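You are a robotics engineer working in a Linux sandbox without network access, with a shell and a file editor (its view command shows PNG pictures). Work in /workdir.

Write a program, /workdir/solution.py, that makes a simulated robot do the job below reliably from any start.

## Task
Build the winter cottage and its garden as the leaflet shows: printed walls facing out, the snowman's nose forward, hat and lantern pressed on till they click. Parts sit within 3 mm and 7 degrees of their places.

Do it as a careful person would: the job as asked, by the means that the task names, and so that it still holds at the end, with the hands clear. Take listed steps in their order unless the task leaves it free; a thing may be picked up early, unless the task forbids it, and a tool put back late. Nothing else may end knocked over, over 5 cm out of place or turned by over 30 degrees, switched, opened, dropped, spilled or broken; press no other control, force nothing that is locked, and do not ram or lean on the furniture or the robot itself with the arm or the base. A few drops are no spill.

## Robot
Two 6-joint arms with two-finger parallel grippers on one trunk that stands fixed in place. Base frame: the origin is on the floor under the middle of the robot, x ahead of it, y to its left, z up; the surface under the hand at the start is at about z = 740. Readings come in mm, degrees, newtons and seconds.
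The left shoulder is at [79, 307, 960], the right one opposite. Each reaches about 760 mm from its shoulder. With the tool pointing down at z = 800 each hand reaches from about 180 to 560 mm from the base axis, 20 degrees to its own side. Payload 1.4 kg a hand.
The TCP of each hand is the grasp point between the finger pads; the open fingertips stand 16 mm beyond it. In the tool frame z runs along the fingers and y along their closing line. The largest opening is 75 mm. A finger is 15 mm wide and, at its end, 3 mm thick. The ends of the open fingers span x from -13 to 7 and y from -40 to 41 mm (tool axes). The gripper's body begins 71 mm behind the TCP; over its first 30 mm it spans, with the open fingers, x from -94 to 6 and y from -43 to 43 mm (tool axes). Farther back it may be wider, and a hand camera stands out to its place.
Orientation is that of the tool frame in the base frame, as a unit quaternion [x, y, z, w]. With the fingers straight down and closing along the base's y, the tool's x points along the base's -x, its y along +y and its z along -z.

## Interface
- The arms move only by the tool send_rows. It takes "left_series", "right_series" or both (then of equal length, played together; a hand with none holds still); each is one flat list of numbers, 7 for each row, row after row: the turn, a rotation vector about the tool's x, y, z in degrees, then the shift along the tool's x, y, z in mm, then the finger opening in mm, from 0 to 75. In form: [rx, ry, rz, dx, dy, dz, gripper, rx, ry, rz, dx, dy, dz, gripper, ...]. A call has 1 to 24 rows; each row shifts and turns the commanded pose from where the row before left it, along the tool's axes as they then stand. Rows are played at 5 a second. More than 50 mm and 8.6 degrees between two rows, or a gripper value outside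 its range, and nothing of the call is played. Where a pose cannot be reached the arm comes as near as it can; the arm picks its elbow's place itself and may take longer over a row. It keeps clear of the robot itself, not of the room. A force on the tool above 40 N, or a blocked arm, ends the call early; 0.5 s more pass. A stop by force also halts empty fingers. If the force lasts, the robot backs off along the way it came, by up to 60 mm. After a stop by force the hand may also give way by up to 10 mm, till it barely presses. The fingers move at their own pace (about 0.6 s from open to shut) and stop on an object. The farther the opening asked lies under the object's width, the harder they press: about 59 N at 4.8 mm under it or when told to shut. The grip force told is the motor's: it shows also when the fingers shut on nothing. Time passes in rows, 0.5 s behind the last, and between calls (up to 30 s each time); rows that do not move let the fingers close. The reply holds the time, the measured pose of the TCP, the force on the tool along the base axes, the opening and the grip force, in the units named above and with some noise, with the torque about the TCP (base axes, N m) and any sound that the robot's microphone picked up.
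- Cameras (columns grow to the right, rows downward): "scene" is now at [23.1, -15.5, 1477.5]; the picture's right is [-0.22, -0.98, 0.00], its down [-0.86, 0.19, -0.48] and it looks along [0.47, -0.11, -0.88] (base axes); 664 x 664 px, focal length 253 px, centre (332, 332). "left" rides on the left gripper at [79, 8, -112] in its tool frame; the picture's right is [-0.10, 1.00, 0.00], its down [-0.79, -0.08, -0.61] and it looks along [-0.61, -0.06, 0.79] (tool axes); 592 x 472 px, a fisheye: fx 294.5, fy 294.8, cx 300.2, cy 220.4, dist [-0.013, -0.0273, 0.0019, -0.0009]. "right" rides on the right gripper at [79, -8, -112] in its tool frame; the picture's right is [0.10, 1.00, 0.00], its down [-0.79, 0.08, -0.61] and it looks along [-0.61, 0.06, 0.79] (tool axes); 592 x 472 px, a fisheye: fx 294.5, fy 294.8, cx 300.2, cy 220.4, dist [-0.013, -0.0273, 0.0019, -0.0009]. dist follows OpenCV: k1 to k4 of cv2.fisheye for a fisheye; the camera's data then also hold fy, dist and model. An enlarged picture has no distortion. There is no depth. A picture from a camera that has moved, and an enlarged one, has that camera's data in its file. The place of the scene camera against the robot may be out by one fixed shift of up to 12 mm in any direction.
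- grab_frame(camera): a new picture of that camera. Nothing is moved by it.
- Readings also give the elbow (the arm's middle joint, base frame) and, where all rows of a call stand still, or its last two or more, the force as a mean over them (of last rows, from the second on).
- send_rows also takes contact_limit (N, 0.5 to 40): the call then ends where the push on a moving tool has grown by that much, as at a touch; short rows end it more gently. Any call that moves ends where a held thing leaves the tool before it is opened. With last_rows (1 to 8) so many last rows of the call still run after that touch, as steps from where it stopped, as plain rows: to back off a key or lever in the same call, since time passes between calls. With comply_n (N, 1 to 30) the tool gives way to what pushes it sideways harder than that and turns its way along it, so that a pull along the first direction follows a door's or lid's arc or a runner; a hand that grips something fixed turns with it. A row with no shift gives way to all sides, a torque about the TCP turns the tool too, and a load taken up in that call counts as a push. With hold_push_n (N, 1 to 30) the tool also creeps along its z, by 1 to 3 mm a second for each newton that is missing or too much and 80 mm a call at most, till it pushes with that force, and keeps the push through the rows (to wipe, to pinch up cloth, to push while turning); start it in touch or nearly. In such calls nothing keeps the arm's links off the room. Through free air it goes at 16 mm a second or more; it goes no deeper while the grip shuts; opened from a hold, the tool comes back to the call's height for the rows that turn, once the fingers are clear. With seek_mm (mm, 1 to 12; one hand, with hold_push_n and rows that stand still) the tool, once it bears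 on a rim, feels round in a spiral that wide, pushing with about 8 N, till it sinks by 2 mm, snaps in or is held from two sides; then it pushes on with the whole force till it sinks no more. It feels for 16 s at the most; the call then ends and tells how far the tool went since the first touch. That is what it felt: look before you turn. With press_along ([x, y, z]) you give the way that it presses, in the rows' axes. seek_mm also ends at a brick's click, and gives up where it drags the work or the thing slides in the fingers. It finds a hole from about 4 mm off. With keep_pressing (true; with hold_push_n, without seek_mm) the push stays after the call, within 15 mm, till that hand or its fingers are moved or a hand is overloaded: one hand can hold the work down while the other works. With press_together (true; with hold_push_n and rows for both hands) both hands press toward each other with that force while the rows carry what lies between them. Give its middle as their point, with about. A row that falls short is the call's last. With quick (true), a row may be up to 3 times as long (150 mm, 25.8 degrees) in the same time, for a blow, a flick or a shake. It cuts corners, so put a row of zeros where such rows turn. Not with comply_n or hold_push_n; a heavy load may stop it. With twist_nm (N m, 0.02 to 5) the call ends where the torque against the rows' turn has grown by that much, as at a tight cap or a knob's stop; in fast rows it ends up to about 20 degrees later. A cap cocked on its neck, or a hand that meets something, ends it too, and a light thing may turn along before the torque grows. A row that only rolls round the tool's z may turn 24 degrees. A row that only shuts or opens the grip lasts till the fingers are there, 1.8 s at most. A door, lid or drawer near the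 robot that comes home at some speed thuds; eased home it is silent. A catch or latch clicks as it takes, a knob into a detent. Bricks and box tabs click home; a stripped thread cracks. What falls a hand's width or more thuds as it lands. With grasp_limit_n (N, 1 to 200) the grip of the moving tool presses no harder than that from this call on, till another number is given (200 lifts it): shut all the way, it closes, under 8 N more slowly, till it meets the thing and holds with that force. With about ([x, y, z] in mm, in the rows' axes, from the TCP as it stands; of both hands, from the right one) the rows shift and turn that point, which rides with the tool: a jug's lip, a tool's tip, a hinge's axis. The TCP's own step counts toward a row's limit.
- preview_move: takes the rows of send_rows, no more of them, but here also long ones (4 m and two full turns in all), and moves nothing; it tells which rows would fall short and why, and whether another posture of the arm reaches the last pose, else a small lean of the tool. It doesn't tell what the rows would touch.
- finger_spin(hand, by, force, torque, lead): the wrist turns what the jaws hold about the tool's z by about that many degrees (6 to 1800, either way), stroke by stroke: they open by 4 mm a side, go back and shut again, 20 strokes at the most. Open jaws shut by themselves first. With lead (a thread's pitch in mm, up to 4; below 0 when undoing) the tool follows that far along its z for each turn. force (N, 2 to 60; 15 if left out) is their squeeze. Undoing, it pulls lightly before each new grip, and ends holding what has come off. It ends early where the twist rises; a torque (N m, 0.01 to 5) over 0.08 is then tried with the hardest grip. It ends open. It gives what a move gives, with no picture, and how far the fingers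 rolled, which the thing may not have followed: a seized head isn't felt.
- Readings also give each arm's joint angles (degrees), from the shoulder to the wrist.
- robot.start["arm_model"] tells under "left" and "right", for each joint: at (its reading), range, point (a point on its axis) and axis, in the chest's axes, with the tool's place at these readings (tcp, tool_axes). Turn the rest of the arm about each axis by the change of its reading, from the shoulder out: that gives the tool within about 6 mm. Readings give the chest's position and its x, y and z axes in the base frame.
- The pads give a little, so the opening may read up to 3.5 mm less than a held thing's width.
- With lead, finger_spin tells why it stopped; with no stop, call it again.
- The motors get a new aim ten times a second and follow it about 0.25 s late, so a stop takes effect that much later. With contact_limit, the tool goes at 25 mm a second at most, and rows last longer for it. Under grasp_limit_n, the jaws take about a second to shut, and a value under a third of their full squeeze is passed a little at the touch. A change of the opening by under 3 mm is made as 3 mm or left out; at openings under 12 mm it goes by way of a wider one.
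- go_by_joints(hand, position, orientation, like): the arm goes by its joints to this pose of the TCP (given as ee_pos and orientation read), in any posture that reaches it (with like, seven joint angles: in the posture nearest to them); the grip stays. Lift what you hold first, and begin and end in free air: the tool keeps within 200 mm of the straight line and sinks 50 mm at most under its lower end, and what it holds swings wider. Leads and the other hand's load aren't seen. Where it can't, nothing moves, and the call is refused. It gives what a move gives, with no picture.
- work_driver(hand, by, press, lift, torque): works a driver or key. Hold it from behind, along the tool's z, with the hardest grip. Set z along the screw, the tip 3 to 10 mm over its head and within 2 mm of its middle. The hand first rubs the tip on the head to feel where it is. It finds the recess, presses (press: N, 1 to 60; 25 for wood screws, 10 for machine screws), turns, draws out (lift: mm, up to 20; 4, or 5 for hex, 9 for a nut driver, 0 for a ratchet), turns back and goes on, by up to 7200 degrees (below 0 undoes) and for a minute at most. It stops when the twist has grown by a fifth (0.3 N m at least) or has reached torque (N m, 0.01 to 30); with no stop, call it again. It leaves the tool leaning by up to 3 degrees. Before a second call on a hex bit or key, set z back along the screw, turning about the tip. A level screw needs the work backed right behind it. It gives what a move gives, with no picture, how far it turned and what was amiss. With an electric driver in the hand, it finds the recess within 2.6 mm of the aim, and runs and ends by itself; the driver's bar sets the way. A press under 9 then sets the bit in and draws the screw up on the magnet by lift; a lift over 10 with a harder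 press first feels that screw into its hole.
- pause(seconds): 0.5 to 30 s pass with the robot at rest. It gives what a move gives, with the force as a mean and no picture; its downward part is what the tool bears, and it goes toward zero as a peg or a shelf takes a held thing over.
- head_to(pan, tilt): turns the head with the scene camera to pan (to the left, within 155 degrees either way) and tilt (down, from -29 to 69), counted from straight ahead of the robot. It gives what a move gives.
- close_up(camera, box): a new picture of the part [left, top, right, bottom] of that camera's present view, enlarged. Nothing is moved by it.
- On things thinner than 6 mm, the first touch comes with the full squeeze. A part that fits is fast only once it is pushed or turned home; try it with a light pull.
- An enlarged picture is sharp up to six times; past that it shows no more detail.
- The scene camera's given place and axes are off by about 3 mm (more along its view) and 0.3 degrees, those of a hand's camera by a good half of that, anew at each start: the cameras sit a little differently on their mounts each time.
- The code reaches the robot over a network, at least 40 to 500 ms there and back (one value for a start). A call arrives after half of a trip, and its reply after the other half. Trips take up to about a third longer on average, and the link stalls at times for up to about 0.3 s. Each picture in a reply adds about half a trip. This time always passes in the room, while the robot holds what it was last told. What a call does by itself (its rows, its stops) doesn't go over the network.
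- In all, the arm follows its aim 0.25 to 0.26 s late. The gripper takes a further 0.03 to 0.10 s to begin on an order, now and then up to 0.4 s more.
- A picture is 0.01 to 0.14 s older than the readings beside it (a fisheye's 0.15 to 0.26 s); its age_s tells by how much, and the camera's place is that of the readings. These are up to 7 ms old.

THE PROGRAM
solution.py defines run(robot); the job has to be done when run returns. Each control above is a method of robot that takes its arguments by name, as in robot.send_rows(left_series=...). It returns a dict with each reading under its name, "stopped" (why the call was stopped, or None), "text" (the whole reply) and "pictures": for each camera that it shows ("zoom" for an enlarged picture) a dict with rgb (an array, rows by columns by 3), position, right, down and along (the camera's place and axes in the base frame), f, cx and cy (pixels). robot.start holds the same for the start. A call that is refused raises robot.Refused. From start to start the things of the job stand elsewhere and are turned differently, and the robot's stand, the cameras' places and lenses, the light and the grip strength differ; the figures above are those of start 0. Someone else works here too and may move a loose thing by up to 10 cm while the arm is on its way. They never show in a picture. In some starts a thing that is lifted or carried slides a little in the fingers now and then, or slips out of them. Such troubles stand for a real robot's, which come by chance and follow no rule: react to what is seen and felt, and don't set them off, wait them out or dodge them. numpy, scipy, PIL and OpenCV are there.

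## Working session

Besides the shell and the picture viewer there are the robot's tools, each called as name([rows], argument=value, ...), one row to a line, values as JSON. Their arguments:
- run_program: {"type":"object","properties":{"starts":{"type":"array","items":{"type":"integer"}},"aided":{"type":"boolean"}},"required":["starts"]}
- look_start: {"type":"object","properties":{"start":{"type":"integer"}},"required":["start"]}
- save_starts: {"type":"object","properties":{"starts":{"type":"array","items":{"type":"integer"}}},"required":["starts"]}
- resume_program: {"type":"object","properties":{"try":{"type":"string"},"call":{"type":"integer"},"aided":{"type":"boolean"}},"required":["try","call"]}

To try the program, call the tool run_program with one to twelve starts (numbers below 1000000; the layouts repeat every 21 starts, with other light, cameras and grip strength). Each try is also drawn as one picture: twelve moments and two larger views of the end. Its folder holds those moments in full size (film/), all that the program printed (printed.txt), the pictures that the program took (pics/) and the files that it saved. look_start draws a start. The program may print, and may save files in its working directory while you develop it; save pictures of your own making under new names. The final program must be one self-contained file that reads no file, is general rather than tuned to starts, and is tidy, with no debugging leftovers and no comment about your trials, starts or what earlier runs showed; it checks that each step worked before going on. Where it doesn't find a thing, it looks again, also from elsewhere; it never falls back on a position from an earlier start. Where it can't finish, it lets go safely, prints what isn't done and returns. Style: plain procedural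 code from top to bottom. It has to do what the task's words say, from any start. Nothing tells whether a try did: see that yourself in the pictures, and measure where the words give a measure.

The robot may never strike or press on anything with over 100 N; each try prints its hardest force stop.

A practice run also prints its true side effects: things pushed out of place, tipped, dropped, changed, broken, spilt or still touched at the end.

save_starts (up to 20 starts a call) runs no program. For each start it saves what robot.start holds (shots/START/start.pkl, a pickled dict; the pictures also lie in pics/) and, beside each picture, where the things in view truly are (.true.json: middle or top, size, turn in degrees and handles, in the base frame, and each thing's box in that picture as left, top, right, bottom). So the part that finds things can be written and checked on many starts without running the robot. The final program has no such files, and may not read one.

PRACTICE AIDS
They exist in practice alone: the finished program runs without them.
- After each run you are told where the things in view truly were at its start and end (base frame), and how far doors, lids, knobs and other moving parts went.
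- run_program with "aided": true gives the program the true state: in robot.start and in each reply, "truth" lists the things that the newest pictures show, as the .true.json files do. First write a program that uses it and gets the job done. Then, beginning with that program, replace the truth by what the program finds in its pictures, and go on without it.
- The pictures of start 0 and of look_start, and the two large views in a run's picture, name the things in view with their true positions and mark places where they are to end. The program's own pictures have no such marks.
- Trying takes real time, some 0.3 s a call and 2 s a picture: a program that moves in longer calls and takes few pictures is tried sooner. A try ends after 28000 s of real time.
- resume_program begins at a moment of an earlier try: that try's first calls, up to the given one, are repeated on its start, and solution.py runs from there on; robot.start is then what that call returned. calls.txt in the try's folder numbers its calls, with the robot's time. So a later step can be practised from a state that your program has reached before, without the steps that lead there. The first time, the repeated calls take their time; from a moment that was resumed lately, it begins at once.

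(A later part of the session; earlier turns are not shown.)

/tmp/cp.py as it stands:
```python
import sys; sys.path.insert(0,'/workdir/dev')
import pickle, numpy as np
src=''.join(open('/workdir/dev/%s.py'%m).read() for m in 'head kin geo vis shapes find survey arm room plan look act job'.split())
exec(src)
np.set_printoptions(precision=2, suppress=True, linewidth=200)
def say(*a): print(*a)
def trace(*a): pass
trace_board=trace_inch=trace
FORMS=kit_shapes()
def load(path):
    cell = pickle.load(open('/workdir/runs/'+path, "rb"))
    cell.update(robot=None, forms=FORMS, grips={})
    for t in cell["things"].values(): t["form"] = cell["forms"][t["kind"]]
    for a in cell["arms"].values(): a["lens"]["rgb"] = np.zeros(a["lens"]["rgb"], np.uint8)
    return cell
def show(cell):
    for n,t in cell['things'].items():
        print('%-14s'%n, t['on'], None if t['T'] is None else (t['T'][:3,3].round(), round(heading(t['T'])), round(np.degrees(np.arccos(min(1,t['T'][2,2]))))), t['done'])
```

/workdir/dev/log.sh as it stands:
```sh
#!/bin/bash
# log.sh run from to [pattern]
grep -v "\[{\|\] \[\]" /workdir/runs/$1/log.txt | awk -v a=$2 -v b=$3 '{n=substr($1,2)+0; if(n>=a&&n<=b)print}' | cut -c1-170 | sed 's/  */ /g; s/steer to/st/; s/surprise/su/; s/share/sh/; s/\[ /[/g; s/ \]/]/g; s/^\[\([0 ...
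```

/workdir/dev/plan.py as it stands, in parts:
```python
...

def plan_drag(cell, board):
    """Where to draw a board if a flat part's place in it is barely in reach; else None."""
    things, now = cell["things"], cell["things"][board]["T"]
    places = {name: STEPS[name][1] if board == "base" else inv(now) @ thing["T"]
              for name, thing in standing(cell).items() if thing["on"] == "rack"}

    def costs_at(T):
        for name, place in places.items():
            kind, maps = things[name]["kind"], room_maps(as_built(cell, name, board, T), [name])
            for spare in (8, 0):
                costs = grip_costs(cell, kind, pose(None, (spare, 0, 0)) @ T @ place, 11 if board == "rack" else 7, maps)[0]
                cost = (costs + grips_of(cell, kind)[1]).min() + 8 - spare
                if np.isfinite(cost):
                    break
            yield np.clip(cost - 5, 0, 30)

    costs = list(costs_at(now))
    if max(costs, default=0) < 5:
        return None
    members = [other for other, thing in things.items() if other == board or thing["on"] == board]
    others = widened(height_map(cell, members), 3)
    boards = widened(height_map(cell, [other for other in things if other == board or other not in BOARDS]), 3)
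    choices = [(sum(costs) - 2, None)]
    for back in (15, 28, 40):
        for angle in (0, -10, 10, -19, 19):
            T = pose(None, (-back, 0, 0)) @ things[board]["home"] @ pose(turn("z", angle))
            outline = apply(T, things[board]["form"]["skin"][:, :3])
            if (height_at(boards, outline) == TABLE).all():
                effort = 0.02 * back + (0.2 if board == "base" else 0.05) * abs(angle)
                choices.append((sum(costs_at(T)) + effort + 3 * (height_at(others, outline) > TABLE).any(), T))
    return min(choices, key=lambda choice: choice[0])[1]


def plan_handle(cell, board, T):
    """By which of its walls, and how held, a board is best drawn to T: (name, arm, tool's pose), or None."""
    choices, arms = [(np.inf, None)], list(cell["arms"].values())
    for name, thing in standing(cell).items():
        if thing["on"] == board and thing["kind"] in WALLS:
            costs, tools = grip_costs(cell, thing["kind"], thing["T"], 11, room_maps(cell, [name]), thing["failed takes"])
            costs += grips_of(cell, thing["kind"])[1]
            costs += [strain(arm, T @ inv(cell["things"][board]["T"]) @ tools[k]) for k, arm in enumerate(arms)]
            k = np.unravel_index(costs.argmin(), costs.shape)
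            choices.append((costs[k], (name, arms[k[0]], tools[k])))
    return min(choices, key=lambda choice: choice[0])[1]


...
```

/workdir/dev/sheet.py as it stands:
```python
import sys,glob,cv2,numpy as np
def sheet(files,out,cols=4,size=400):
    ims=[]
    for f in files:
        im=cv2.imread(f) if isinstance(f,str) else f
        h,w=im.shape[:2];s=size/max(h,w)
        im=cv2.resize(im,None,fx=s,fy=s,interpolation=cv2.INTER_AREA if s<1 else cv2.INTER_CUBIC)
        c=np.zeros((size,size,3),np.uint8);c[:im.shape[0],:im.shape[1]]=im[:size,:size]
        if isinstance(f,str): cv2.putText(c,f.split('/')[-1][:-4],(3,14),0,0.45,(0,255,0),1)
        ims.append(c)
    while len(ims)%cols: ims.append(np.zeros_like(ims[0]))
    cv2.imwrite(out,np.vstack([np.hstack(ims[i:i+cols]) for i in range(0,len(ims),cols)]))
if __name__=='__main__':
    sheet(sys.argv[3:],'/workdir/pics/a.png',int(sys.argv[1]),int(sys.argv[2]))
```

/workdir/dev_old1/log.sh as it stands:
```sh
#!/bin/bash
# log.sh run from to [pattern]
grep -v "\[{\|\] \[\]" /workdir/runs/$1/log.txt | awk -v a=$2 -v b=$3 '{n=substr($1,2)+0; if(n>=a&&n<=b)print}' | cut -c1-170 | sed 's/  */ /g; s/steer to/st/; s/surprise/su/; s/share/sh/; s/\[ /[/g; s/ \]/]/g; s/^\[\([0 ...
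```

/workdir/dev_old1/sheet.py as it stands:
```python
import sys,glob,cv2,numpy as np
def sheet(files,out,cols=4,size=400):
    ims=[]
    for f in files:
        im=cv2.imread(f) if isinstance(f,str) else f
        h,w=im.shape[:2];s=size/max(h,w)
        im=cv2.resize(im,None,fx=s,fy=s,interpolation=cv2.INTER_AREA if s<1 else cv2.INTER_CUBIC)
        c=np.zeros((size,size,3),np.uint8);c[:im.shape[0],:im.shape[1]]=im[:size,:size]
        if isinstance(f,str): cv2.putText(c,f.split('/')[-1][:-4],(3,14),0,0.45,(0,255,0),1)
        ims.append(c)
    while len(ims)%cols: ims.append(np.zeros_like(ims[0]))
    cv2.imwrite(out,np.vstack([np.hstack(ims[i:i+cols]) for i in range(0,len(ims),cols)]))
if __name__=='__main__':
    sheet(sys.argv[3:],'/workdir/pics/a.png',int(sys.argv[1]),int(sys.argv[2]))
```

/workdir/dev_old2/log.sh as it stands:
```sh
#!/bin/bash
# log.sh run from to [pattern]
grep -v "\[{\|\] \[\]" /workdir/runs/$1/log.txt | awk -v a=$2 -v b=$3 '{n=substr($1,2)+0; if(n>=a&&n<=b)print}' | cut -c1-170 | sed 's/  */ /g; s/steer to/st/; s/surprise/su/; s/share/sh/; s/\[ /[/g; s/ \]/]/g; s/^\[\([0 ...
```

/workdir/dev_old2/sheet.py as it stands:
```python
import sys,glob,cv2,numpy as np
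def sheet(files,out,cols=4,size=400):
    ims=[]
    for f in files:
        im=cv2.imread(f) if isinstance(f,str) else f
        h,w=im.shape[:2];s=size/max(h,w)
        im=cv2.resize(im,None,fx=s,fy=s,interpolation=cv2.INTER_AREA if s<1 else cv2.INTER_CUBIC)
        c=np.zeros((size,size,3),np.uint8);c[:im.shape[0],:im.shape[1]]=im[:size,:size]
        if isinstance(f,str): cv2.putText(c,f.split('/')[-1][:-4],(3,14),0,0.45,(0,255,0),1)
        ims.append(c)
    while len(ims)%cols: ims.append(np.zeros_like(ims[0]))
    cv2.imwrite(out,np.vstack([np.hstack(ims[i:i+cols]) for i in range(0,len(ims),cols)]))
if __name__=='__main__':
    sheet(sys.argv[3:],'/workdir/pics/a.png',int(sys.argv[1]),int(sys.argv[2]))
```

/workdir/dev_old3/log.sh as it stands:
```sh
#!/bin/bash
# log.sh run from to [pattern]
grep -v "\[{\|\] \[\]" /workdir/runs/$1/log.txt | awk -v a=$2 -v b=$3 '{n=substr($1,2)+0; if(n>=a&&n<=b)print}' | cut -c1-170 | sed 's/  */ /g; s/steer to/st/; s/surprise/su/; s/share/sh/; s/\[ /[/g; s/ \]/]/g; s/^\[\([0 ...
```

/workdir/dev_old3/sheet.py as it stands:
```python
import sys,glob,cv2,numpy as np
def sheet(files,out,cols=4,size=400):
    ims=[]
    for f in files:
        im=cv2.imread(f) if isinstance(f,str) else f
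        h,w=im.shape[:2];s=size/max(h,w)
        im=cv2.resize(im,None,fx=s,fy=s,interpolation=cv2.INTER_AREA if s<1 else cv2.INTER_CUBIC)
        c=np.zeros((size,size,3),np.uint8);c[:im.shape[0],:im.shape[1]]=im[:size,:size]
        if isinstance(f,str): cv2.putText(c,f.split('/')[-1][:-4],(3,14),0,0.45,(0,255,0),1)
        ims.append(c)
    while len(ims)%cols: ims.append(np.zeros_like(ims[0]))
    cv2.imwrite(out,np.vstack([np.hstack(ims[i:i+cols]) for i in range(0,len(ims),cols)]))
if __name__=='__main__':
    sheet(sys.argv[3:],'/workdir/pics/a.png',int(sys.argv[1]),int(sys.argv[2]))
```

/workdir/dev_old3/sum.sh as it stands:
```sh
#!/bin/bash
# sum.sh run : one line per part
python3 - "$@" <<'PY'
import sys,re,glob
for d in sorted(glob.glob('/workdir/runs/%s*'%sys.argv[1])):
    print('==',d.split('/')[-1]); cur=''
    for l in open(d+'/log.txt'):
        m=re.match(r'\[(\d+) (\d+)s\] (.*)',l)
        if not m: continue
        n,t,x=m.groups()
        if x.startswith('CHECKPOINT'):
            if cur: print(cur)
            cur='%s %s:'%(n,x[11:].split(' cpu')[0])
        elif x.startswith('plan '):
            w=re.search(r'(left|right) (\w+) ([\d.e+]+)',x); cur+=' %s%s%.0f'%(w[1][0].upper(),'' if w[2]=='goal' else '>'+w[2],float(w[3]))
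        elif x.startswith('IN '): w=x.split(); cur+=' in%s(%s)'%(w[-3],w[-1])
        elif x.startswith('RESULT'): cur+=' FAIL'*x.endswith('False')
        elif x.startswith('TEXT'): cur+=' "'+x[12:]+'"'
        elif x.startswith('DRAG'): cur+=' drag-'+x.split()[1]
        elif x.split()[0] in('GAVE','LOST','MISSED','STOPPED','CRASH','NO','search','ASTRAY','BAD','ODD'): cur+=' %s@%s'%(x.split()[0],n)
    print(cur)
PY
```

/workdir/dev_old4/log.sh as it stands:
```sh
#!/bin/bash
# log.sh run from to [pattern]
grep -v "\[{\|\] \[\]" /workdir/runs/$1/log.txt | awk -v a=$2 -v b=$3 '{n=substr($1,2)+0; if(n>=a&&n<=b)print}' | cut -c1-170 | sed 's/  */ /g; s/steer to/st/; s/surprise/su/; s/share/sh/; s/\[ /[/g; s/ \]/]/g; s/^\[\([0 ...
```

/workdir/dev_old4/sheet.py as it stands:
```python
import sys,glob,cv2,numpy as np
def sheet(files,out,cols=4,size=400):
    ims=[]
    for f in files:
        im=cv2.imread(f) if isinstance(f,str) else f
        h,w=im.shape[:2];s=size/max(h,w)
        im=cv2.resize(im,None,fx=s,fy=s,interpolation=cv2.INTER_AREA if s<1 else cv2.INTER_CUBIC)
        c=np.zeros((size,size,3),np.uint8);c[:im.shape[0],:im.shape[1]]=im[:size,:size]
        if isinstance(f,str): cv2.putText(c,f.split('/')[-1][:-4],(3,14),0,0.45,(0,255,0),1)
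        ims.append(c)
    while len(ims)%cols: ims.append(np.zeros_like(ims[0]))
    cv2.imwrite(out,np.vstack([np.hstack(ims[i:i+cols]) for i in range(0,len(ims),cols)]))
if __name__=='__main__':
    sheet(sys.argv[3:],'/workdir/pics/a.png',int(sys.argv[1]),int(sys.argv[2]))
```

```bash
cd /workdir; sed -n 1,112p dev/kin.py | sed -n '1,10p;60,112p'; grep -h ASTRAY runs/029_start*/log.txt | wc -l; for d in runs/029_start*; do grep ASTRAY $d/log.txt | awk -v d=${d#*start} '$NF>9{print d, $0}' | sed 's/  */ /g; s/ASTRAY//; s/wanted//; s/\[ /[/g; s/ [0-9]*s\]/]/' ; done | head -70
```

```text
# ---------------------------------------------------------------- poses and the arms' geometry

SIDE = {"left": 1.0, "right": -1.0}
JOINT_RANGE = np.array([[-148, 173], [-88, 118], [2, 175], [-88, 88], [2, 178], [-118, 118.0]])
UPPER, FORE, BEND = 264.0, np.hypot(60, 245), np.arctan2(60, 245)
REACH = 512.0
DOWN = np.diag([-1.0, 1, -1])



def forward(hand, q):
    return arm_frames(hand, q)[2]


def wrist_place(hand, T):
    """Tool poses as: first joint, reach and height of the fourth joint, its pitch, fifth and sixth joint."""
    s = SIDE[hand]
    wrist = T[..., :3, 3] - 44 * T[..., :3, 0] - 166.3 * T[..., :3, 2] - (60, 300 * s, 960)
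    azimuth = np.arctan2(wrist[..., 1], wrist[..., 0])
    c, n = np.cos(azimuth)[..., None], np.sin(azimuth)[..., None]
    out, aside, up = c * T[..., 0, :3] + n * T[..., 1, :3], c * T[..., 1, :3] - n * T[..., 0, :3], T[..., 2, :3]
    pitch = np.arctan2(out[..., 2], up[..., 2]) % (2 * np.pi)
    hinge = np.cos(pitch)[..., None] * out - np.sin(pitch)[..., None] * up
    return np.stack([np.degrees(-s * azimuth), np.hypot(wrist[..., 0], wrist[..., 1]) - 20 - 74 * np.sin(pitch),
                     wrist[..., 2] - 74 * np.cos(pitch), np.degrees(pitch),
                     np.degrees(np.arccos(np.clip(-s * aside[..., 2], -1, 1))),
                     np.degrees(np.arctan2(s * hinge[..., 1], hinge[..., 0]))], -1)


def joints_at(place):
    """Joint angles, elbow up, for such a place; one that is too far is drawn in at the same height."""
    q1, r, h, pitch, q5, q6 = np.moveaxis(place, -1, 0)
    r = np.minimum(r, np.sqrt(np.maximum((REACH + 2) ** 2 - h * h, 1)))
    c = np.clip((r * r + h * h - UPPER ** 2 - FORE ** 2) / (2 * UPPER * FORE), -1, 1)
    q2 = np.degrees(np.arctan2(r, h) - np.arctan2(FORE * np.sqrt(1 - c * c), UPPER + FORE * c))
    q3 = np.degrees(np.arccos(c) + BEND)
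    return np.stack([q1, q2, q3, pitch - q2 - q3, q5, q6], -1)


def inverse(hand, T):
    return joints_at(wrist_place(hand, T))


def read_pose(reply, hand):
    return pose(Rotation.from_quat(reply[hand + "_orientation"]).as_matrix(), reply[hand + "_ee_pos"])


def read_joints(reply, hand):
    return np.array(reply[hand + "_joint angles"], float)[[0, 1, 3, 4, 5, 6]]


def best_joints(reply, hand):
    """The joint angles that agree best with the rounded readings of joints, elbow and tool."""
    q = read_joints(reply, hand)
    points, axes, T = arm_frames(hand, q)
    told = read_pose(reply, hand)
    tool = np.radians(np.cross(axes, T[:3, 3] - points)).T
    elbow = np.radians(np.cross(axes, points[2] - points)).T * [1, 1, 0, 0, 0, 0]
    A = np.vstack([np.eye(6) / 0.035, tool / 0.08, elbow / 0.35])
    b = np.hstack([np.zeros(6), (told[:3, 3] - T[:3, 3]) / 0.08, (reply[hand + "_elbow"] - points[2]) / 0.35])
    return q + np.linalg.lstsq(A, b, rcond=None)[0]
261
22 [186]  right  [14.3 66.8 24.6 82.9 61.4 -78.3] off [0.1 -0.3 -1.8 0.8 0. 0.2] 11.1
22 [392]  right  [-6. 61.7 47. 38.2 93. 1.8] off [0. 1.2 -0. -0.2 0.1 0. ] 11.6
22 [394]  right  [-6. 61.6 47. 38.2 93. 1.8] off [0. 1.2 -0.5 0.4 0. 0. ] 9.6
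26 [142]  left  [14.4 66.8 25.2 88.9 128.2 95.3] off [0.1 -1.7 1. -3.5 -0.2 0.3] 17.1
26 [144]  left  [14.3 66.8 25.2 88.9 128.3 95.3] off [0. 0.6 -0.7 -3.9 -0.2 0.2] 17.4
26 [633]  right  [49.3 67.2 39.3 45. 74.3 -24.8] off [0. 1.6 -0.8 0.5 -0.4 0.2] 12.6
29 [111]  left  [15.2 61.9 38.7 90.4 134.9 107.5] off [0. -0.6 1.3 -3.2 0.1 0.4] 9.1
29 [113]  left  [15.2 61.9 38.7 90.5 134.8 107.4] off [0. -0.1 -0.4 -3.2 -0.1 0.2] 14.1
29 [292]  left  [38.2 56.8 55.9 44.8 96.8 29.2] off [-0.1 -0.2 -0.9 -0.5 -0.2 0.1] 10.3
29 [315]  left  [35.9 68.4 33.1 63.6 89.6 27.9] off [0.2 0.7 -2.1 -0.6 -0.1 -0.1] 10.3
29 [317]  left  [35.9 68.4 33.1 63.6 89.6 27.9] off [0.1 -0.3 -0.5 -1.2 0. 0.1] 10.3
29 [325]  left  [36. 72.5 25.1 68.1 89.9 27.8] off [0. 1.1 -4. 1.1 -0.2 -0.1] 11.4
29 [328]  left  [36.5 72.5 24.7 72.1 91.3 27.3] off [-0. 1.2 -3.8 -0.8 0.2 0.2] 16.4
29 [330]  left  [36.5 72.5 24.7 72.1 91.3 27.3] off [-0. -0.7 0.5 -3.2 -0. 0.2] 14.3
30 [132]  right  [15.9 68.4 35.5 65. 46.3 -70.9] off [-0. -1. -0.1 0. -0.1 -0.2] 10.2
30 [304]  left  [44.7 55.7 45.6 45. 117.6 36.9] off [-0.1 0.9 -0. 0.3 -0. 0.2] 9.8
30 [757]  left  [49.2 73.6 27.3 60.5 73.3 -37.2] off [-0. -0.1 -1.4 0.5 -0.2 -0.2] 9.1
32 [727]  left  [47.7 68.2 45.8 32.8 64.4 -25. ] off [0.1 -0.3 -1.3 1. -0. 0.3] 9.7
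33 [162]  left  [6.3 68. 25.4 84. 49.6 -83.6] off [0. -1. -1.3 -0.6 0.1 -0. ] 16.4
33 [167]  left  [5.8 72.5 30.7 75.1 49.8 -84. ] off [-0.1 -2.9 1.7 0.2 0. 0.2] 17.6
36 [228]  left  [37.8 55.3 47.7 49.6 106.6 35.6] off [0.1 -0.1 -1.8 1. -0. 0.1] 10.4
36 [247]  left  [40. 27.7 97.9 20.2 92.1 61. ] off [0.1 0.5 -1.6 -0.3 0. 0.2] 11.6
36 [361]  right  [38.8 70. 23.9 57.8 112.5 37.5] off [0. 1. 0.4 -0.1 0.1 -0.1] 12.8
36 [537]  right  [-5.4 65.3 43.1 36.9 86.7 -3.5] off [-0.1 -0.8 -0.5 0.1 0.1 0.1] 11.8
36 [549]  right  [-5.4 69.6 47. 28.8 86.4 -3.4] off [-0.1 -0.6 -0.6 0.3 -0. -0. ] 9.7
36 [564]  right  [-9.5 71.5 44.2 31.8 65.9 -31.3] off [-0. -0.4 -0.9 0.4 0. -0.1] 9.2
36 [836]  left  [50.9 60.3 53.3 46.1 78.9 -36.8] off [0. 1.3 -0.6 0.6 0.2 0. ] 9.9
36 [901]  left  [24.2 71.6 35. 41.8 82.9 31.4] off [-0. 0.8 1. 1.5 -0.4 0.4] 21.1
36 [941]  left  [15.1 66.4 50.8 53.7 32.7 -82.1] off [-0. 1.2 -0.2 0.4 -0.3 -0.4] 9.9
37 [113]  left  [30.5 59.9 46.3 59.7 66.9 -57.1] off [-0.1 1.2 -0.1 0.8 -0.3 -0.2] 12.1
37 [435]  right  [24.7 72.6 30.9 57.7 69.1 -59.4] off [0.1 -1.3 0.9 -0.6 0. 0. ] 9.5
37 [437]  right  [24.7 72.6 30.9 57.7 69.1 -59.4] off [0. -0.9 -0. -0.3 0. 0.1] 9.7
38 [104]  left  [36.2 67.1 24.3 68.7 65. -52.8] off [0. 0. -1.8 0.6 -0. -0.1] 9.2
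38 [113]  left  [6.4 63.8 28.6 84.8 80.7 -85.5] off [0. 0.6 -0. -2.2 0. 0.2] 9.4
38 [266]  left  [34.6 62.8 46. 45.5 97.7 31.4] off [-0.1 -0.6 -0.8 0.7 1. -0.2] 10.4
38 [916]  right  [46.4 72.6 30.3 49.6 67.2 -35.4] off [0. 0.5 -2.9 1.8 -0.3 -0. ] 10.4
39 [85]  left  [41.2 58.5 48.7 54.5 69.4 -52.1] off [0.2 0.7 0.5 -0.2 0.3 0.2] 9.4
39 [111]  left  [32. 65.8 41.2 45. 50.2 -55. ] off [0.1 1.1 -0.1 0.2 -0. -0.2] 11.5
39 [209]  left  [40.5 56.2 45.2 55.7 103.6 32. ] off [0. 0.1 -1.9 0.7 0.1 -0.1] 10.0
39 [229]  left  [39.1 65.5 34.7 61.8 99.5 31.6] off [-0.1 -0.1 -1.5 -0.2 0.3 -0.1] 11.0
49 [490]  right  [49.8 15.2 146.3 -40.4 90.5 0.1] off [0.5 0.3 0.5 0.5 0.1 0.5] 9.1
52 [205]  left  [49.8 53. 63. 44.4 100. 50.5] off [-0.1 0.2 0.2 1.2 1.1 -0.6] 9.1
52 [495]  right  [44.4 -2.1 141.5 3.5 85.4 -3.6] off [0.4 17.5 6.7 -23.8 0.1 0.2] 81.0
```

```bash
cd /workdir; cat > /tmp/a.py <<'E'
exec(open('/tmp/cp.py').read())
import inspect as I
cell=load('029_start33/cp_78.pkl')
s=open('/workdir/dev/plan.py').read()
a=s.index('def plan_drag'); b=s.index('def plan_handle')
exec(s[a:b].replace("    if max(costs, default","    print(costs)\n    if max(costs, default").replace("    return min(choices","    print([round(c[0],1) for c in choices])\n    return min(choices"))
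print(plan_drag(cell,'rack'))
cell=load('029_start33/cp_158.pkl')
print(plan_drag(cell,'base'))
E
python3 /tmp/a.py; grep -h "DRAG\|dragged" runs/029_start*/log.txt | cut -c1-120
```

```text
[np.float64(0.0), np.float64(0.0), np.float64(0.0), np.float64(2.5713062038460706), np.float64(0.0), np.float64(0.0), np.float64(0.0), np.float64(2.4579229826210742)]
None
[np.float64(1.7537748966629927), np.float64(3.00606712888656), np.float64(0.0), np.float64(0.0), np.float64(0.0), np.float64(0.415986770004551), np.float64(0.0)]
None
[87 201s] DRAG rack side wall 1 left [-40.25   0.06] 9.977464068675513
[98 224s] dragged [-0.99 -0.32] 0.1529989018833641
[127 278s] DRAG base door gable right [-15.04   0.06] -0.015556462525056108
[140 324s] dragged [0.42 0.61] -0.026599137113705054
[99 242s] DRAG rack side wall 1 left [-15.71  -0.8 ] -0.16638491816676024
[111 268s] dragged [0.2  0.71] 0.908587978534848
[73 150s] DRAG rack side wall 1 left [-15.23  -0.92] -0.12546806089628468
[84 181s] dragged [-0.56  0.8 ] 0.9021433616816378
```

```bash
cd /workdir; cat > /tmp/stat.py <<'E'
import pickle,glob,re,sys,numpy as np
G=[];P=[]
for d in sorted(glob.glob('/workdir/runs/%s*'%sys.argv[1])):
    L=[e for e in pickle.load(open(d+'/fits.pkl','rb')) if 'q' in e]
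    ns=np.array([e['n'] for e in L])
    for l in open(d+'/log.txt'):
        m=re.match(r'\[(\d+) (\d+)s\] (.*)',l)
        if not m: continue
        n=int(m[1]);x=m[3]
        if not (ns<=n).any(): continue
        e=L[np.nonzero(ns<=n)[0][-1]]
        if x.startswith('gripped'): G.append([e['q'][2],0,d[-2:],n,x[8:20]])
        if x.startswith('MISSED'):
            if G and G[-1][3]>=n-3 and G[-1][2]==d[-2:]: G[-1][1]=1
            else: G.append([e['q'][2],1,d[-2:],n,x[7:]])
        if x.startswith('IN '): P.append([e['q'][2],int(x.split()[-3]),d[-2:],n,x[3:15]])
        if x.startswith('GAVE'): P.append([e['q'][2],9,d[-2:],n,x[8:]])
for a,b in ((0,28),(28,35),(35,45),(45,60),(60,90),(90,180)):
    g=[r for r in G if a<=r[0]<b];p=[r for r in P if a<=r[0]<b]
    print(a,b,'grasps',len(g),'missed',[(r[2],r[3],r[4]) for r in g if r[1]],'| puts',len(p),'retry',sum(0<r[1]<9 for r in p),'gave',[(r[2],r[3],r[4]) for r in p if r[1]==9])
E
python3 /tmp/stat.py 029
```

```text
0 28 grasps 3 missed [('33', 179, 'window gable')] | puts 3 retry 1 gave [('29', 349, 'side wall 2'), ('33', 121, 'door gable')]
28 35 grasps 4 missed [] | puts 1 retry 0 gave [('30', 802, 'fence 3')]
35 45 grasps 19 missed [('37', 434, 'lantern'), ('38', 531, 'teal tree 0.')] | puts 7 retry 5 gave []
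45 60 grasps 43 missed [('32', 646, 'fence 1'), ('36', 551, 'snowman body'), ('36', 559, 'snowman body'), ('37', 250, 'green tree')] | puts 28 retry 4 gave [('38', 295, 'side wall 2')]
60 90 grasps 88 missed [('22', 391, 'teal tree'), ('22', 406, 'teal tree'), ('26', 67, 'hat 0.0 44.0'), ('26', 537, 'hat 0.0 27.9'), ('29', 574, 'snowman body'), ('36', 907, 'green tree')] | puts 128 retry 15 gave [('29', 856, 'lamp post')]
90 180 grasps 150 missed [('29', 608, 'lamp post 3.')] | puts 97 retry 22 gave [('29', 766, 'lamp post'), ('39', 517, 'lantern'), ('49', 577, 'lantern')]
```

```bash
cd /workdir; dev/sum.sh 029_start39 | sed 's/ other@[0-9]*//g';  dev/log.sh 029_start39 0 70 "survey|front|head|nose" | cut -c1-110 | tr '\n' ';'
```

```text
== 029_start39
234 roof: BAD@245 ADJUST@245 R2 in0(-0.8)
285 green tree: L2 STOPPED@299 LOST@301 search@317 R11 in0(-1.2)
469 lantern: R>None30 R8 GAVE@517 R10 "snap" in1(-2.0)
556 snowman head: R3 search@569 R3 search@584 search@586 search@593 search@597 R7 SLID@613 SLID@627 in1(0.6) BAD@654 search@663 NOPLAN@667 FAIL
668 hat: FAIL
822 review: NOPLAN@841 FAIL FAIL
868 end: 1696
12 survey roof 0.89 None [266. 127. 740.];12 survey green tree 0.67 None [291. -222. 740.];12 survey teal tree 0.79 None [276. -302. 740.];12 survey snowman body 0.68 None [452. -445. 740.];12 survey tea light 0.6 None [312. 225. 740.];12 survey gold tree 0.77 None [583. -317. 740.];12 survey snowman head 0.65 None [242. -382. 740.];12 survey lamp post 0.63 None [584. -427. 740.];12 survey lantern 0.49 None [237. -75. 747.];12 survey hat 0.7 None [286. 13. 740.];43 front 205.0 band [-484. 355.] [array([13., 9., 0.]), array([11., 8., 4.])];47 fit snowman head sh 0.55 n 111 col 0.56 su 0.9 d [0.8 0.7 -0.2] [0. -0. 2.];47 vs snowman head true-mine [-2. 2.4 0.7]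 tilt 0/0 yaw -77/-76 foot,top [0.2 0.2];47 nose 0.66 median 0.13 turn 0;
```

```bash
cd /workdir; dev/log.sh 029_start39 556 668 "plan|head|nose|search|SLID|IN|BAD|st |dip|touch|grip|other|body" | cut -c1-118 | head -90
```

```text
556 CHECKPOINT snowman head cpu 61 MB 226
556 plan snowman head right goal 3.3 [-29. 6. 158. 3. 74. -51.]
560 fit snowman head sh 0.40 n 127 col 0.28 su 0.5 d [-0.4 0. -0.1] [0. 0. 1.8]
560 vs snowman head true-mine [-4.2 6.2 0.8] tilt 0/0 yaw -77/-74 foot,top [0.3 0.3]
560 nose 0.09 median 0.08 turn 96
560 other snowman head 0.34 against 0.17 [277. 282. 134.]
569 search snowman head None 0.37 [242.11 -381.99 739.99] None
572 fit snowman head sh 0.55 n 111 col 0.65 su 0.7 d [-0.7 -0.2 -0.] [0. 0. 1.6]
572 vs snowman head true-mine [-2.3 1.6 0.6] tilt 0/0 yaw -77/-77 foot,top [0.1 0.]
572 nose 0.57 median 0.13 turn 0
572 plan snowman head right goal 3.3 [-29. 6. 158. 3. 74. -50.]
575 fit snowman head sh 0.40 n 127 col 0.28 su 1.3 d [0.8 -1.2 0.2] [-0. -0.1 -4.]
575 vs snowman head true-mine [-7.7 7.4 0.3] tilt 0/0 yaw -77/-81 foot,top [-0.2 -0.2]
575 nose 0.18 median 0.08 turn 87
575 other snowman head 0.25 against 0.17 [341. 346. 160.]
584 search snowman head None 0.11 [281.3 6.19 740.] None
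586 search snowman head [239.28 -382.78 740.] 0.36 [429.87 -542.65 756.98] None
590 fit snowman head sh 0.34 n 66 col 0.22 su 1.7 d [-2. -0.6 0.1] [-0. 0.1 1.8]
590 vs snowman head true-mine [-184.6 171.7 0.4] tilt 0/180 yaw -77/-116 foot,top [-0.1 -0.1]
590 other snowman head 0.22 against 0.12 [258. 262. 180.]
593 search snowman head [215. -414.49 740.] 0.13 [271.83 -224.37 740.] None
597 search snowman head [215. -244.49 740.] 0.28 [241.78 -398.23 739.96] None
602 fit snowman head sh 0.24 n 114 col 0.36 su 0.3 d [-0.1 0.3 -0.] [0. 0. -0.4]
602 vs snowman head true-mine [-6.4 10.5 0.6] tilt 0/0 yaw -77/20 foot,top [0.1 0.1]
602 nose 0.50 median 0.14 turn 234
602 fit snowman head sh 0.38 n 119 col 0.41 su 1.8 d [0.3 1.3 -0.1] [-0. 0. 7.1]
602 vs snowman head true-mine [-2.7 5.5 0.7] tilt 0/0 yaw -77/-99 foot,top [0.2 0.2]
602 other snowman head 0.17 against 0.24 [39. 40. 59.]
602 plan snowman head right goal 6.6 [-26. 28. 130. 32. 90. 3.]
605 fit snowman head sh 0.42 n 111 col 0.44 su 0.5 d [0.4 -0.3 0.] [0. -0. 0.7]
605 vs snowman head true-mine [-3.1 4.3 0.6] tilt 0/0 yaw -77/-98 foot,top [0.1 0.1]
605 nose 0.70 median 0.13 turn 0
605 other snowman head 0.26 against 0.27 [382. 385. 180.]
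608 gripped snowman head 20.4 22.0
613 fit snowman body sh 0.66 n 57 col 0.24 su 1.1 d [-0.3 0.3 -0.] [-0. -0. 0.]
613 vs snowman body true-mine [-0.2 -0.6 0.3] tilt 0/0 yaw -102/66 foot,top [0. -0.5]
613 fit held snowman head sh 0.46 n 99 col 0.00 su 2.4 d [-1.1 0.9 -0.5] [-0.6 0. 18.]
613 vs snowman head true-mine [-2.3 0.3 -0.4] tilt 1/1 yaw -73/-76 foot,top [0.2 0.]
613 fit held snowman head sh 0.73 n 101 col 0.00 su 2.5 d [-0.3 0.8 -4.9] [-2.1 0.6 20.2]
613 vs snowman head true-mine [-3.1 0.5 4.] tilt 1/2 yaw -73/-74 foot,top [4.8 4.3]
613 SLID True
616 fit snowman body sh 0.67 n 29 col 0.20 su 0.7 d [0.1 -0.3 0.] [0. 0. 0.]
616 vs snowman body true-mine [-0.2 -0.4 0.3] tilt 0/0 yaw -102/66 foot,top [0. -0.5]
616 fit held snowman head sh 0.48 n 99 col 0.00 su 2.4 d [-0.7 1.2 -0.6] [-1. -0.7 18.1]
616 vs snowman head true-mine [-2. 0.7 1.6] tilt 2/2 yaw -93/-96 foot,top [1.2 1.8]
616 fit held snowman head sh 0.81 n 101 col 0.00 su 2.6 d [-0. 1.4 -4.7] [1.2 -0. 21.5]
616 vs snowman head true-mine [-2.6 0.7 5.6] tilt 2/4 yaw -93/-92 foot,top [5.5 5.7]
619 dip to [0 0 24 0 0] off [-0.9 -1.2 21.4]
620 st [-0.9 -1.2 18.] off [-2.1 -2.5 18.3] [-8.6, -2.4, 0.8] 20.4
621 st [0. 0. 11.3] off [-1.6 -0.6 18.] [-4.4, -0.8, 4.0] 20.4
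622 st [-0.8 -0.3 -2.] off [-2.5 2. 16.3] [0.8, 0.1, 12.6] 20.4
623 st [0 0 -2 0 0] off [2.5 19. 14.5] [1.2, -0.5, 7.3] 20.4
624 st [2.5 19. 30.] off [0.8 19. 30.3] [0.8, -0.3, -1.0] 20.4
627 fit snowman body sh 0.23 n 46 col 0.35 su 0.4 d [-0.1 -0.1 0.] [0. -0. 0.]
627 vs snowman body true-mine [4.9 4.8 2.3] tilt 15/0 yaw -99/66 foot,top [-2. 6.5]
627 fit held snowman head sh 0.66 n 99 col 0.00 su 3.3 d [-0.9 1.8 -1.3] [-0.3 0.3 20.7]
627 vs snowman head true-mine [-1.5 0.8 1.8] tilt 3/2 yaw -95/-95 foot,top [0.5 2.]
627 fit held snowman head sh 0.75 n 101 col 0.00 su 2.5 d [0.1 0.7 -4.9] [-3.3 0.6 19.7]
627 vs snowman head true-mine [-2.5 2. 5.5] tilt 3/5 yaw -95/-96 foot,top [4.4 5.4]
627 SLID False
633 dip to [0 0 24 0 0] off [0.2 -1.2 21.3]
634 st [0.2 -1.2 18.] off [2.6 -1.4 15.6] [-7.5, 0.2, 2.0] 20.4
635 st [0. 0. 8.6] off [-0.9 -1. 7.5] [0.1, -1.0, 1.9] 20.4
636 st [-0.4 -0.5 -2.] off [0.5 -3.9 0.6] [-3.2, -0.6, 5.0] 20.4
636 IN snowman head attempt 1 high 0.6
641 nose 0.27 median 0.04 turn 228
641 fit snowman head sh 0.22 n 99 col 0.09 su 0.5 d [-0.1 0.3 -0.2] [-0.1 -0.1 -1.7]
641 vs snowman head true-mine [-9. -67.7 -46.8] tilt 53/0 yaw 147/-95 foot,top [-55.3 -38.3]
645 nose 0.24 median 0.03 turn 234
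645 fit snowman head sh 0.21 n 100 col 0.12 su 1.7 d [-0.2 1. 0.8] [-0.7 -0.1 -5.7]
645 vs snowman head true-mine [-9. -68.5 -47.8] tilt 53/1 yaw 147/-99 foot,top [-56.3 -39.4]
648 nose 0.23 median 0.03 turn 225
648 fit snowman head sh 0.35 n 111 col 0.11 su 1.5 d [0.1 0.5 2.] [-0.1 0.1 -4.7]
648 vs snowman head true-mine [-9.2 -67.9 -49.] tilt 53/0 yaw 147/-98 foot,top [-57.5 -40.5]
654 nose 0.19 median 0.03 turn 246
654 fit snowman head sh 0.05 n 86 col 0.19 su 1.4 d [0.2 0.3 -1.8] [-0.4 0.2 0.3]
654 vs snowman head true-mine [-9.3 -67.7 -45.2] tilt 53/0 yaw 147/-93 foot,top [-53.6 -36.7]
654 BAD snowman head 0
663 search snowman head None 0.26 [399.04 -204.56 750.82] None
667 fit snowman head sh 0.33 n 72 col 0.47 su 3.9 d [0.4 4. 0.1] [0. 0. 0.5]
667 vs snowman head true-mine [0. 5.6 -1.9] tilt 53/90 yaw 147/-103 foot,top [-8. 4.2]
667 other snowman head 0.32 against 0.25 [200. 192. 144.]
667 NO PLAN snowman head
667 RESULT snowman head False
668 CHECKPOINT hat cpu 99 MB 226
```

```bash
cd /workdir; R=runs/029_start39; python3 dev/sheet.py 3 560 $R/fit_0560_snowman_head.jpg $R/fit_0572_snowman_head.jpg $R/fit_0605_snowman_head.jpg $R/fit_0613_held* $R/fit_0616_held* $R/fit_0667_snowman_head.jpg
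```

```text
(no output)
```

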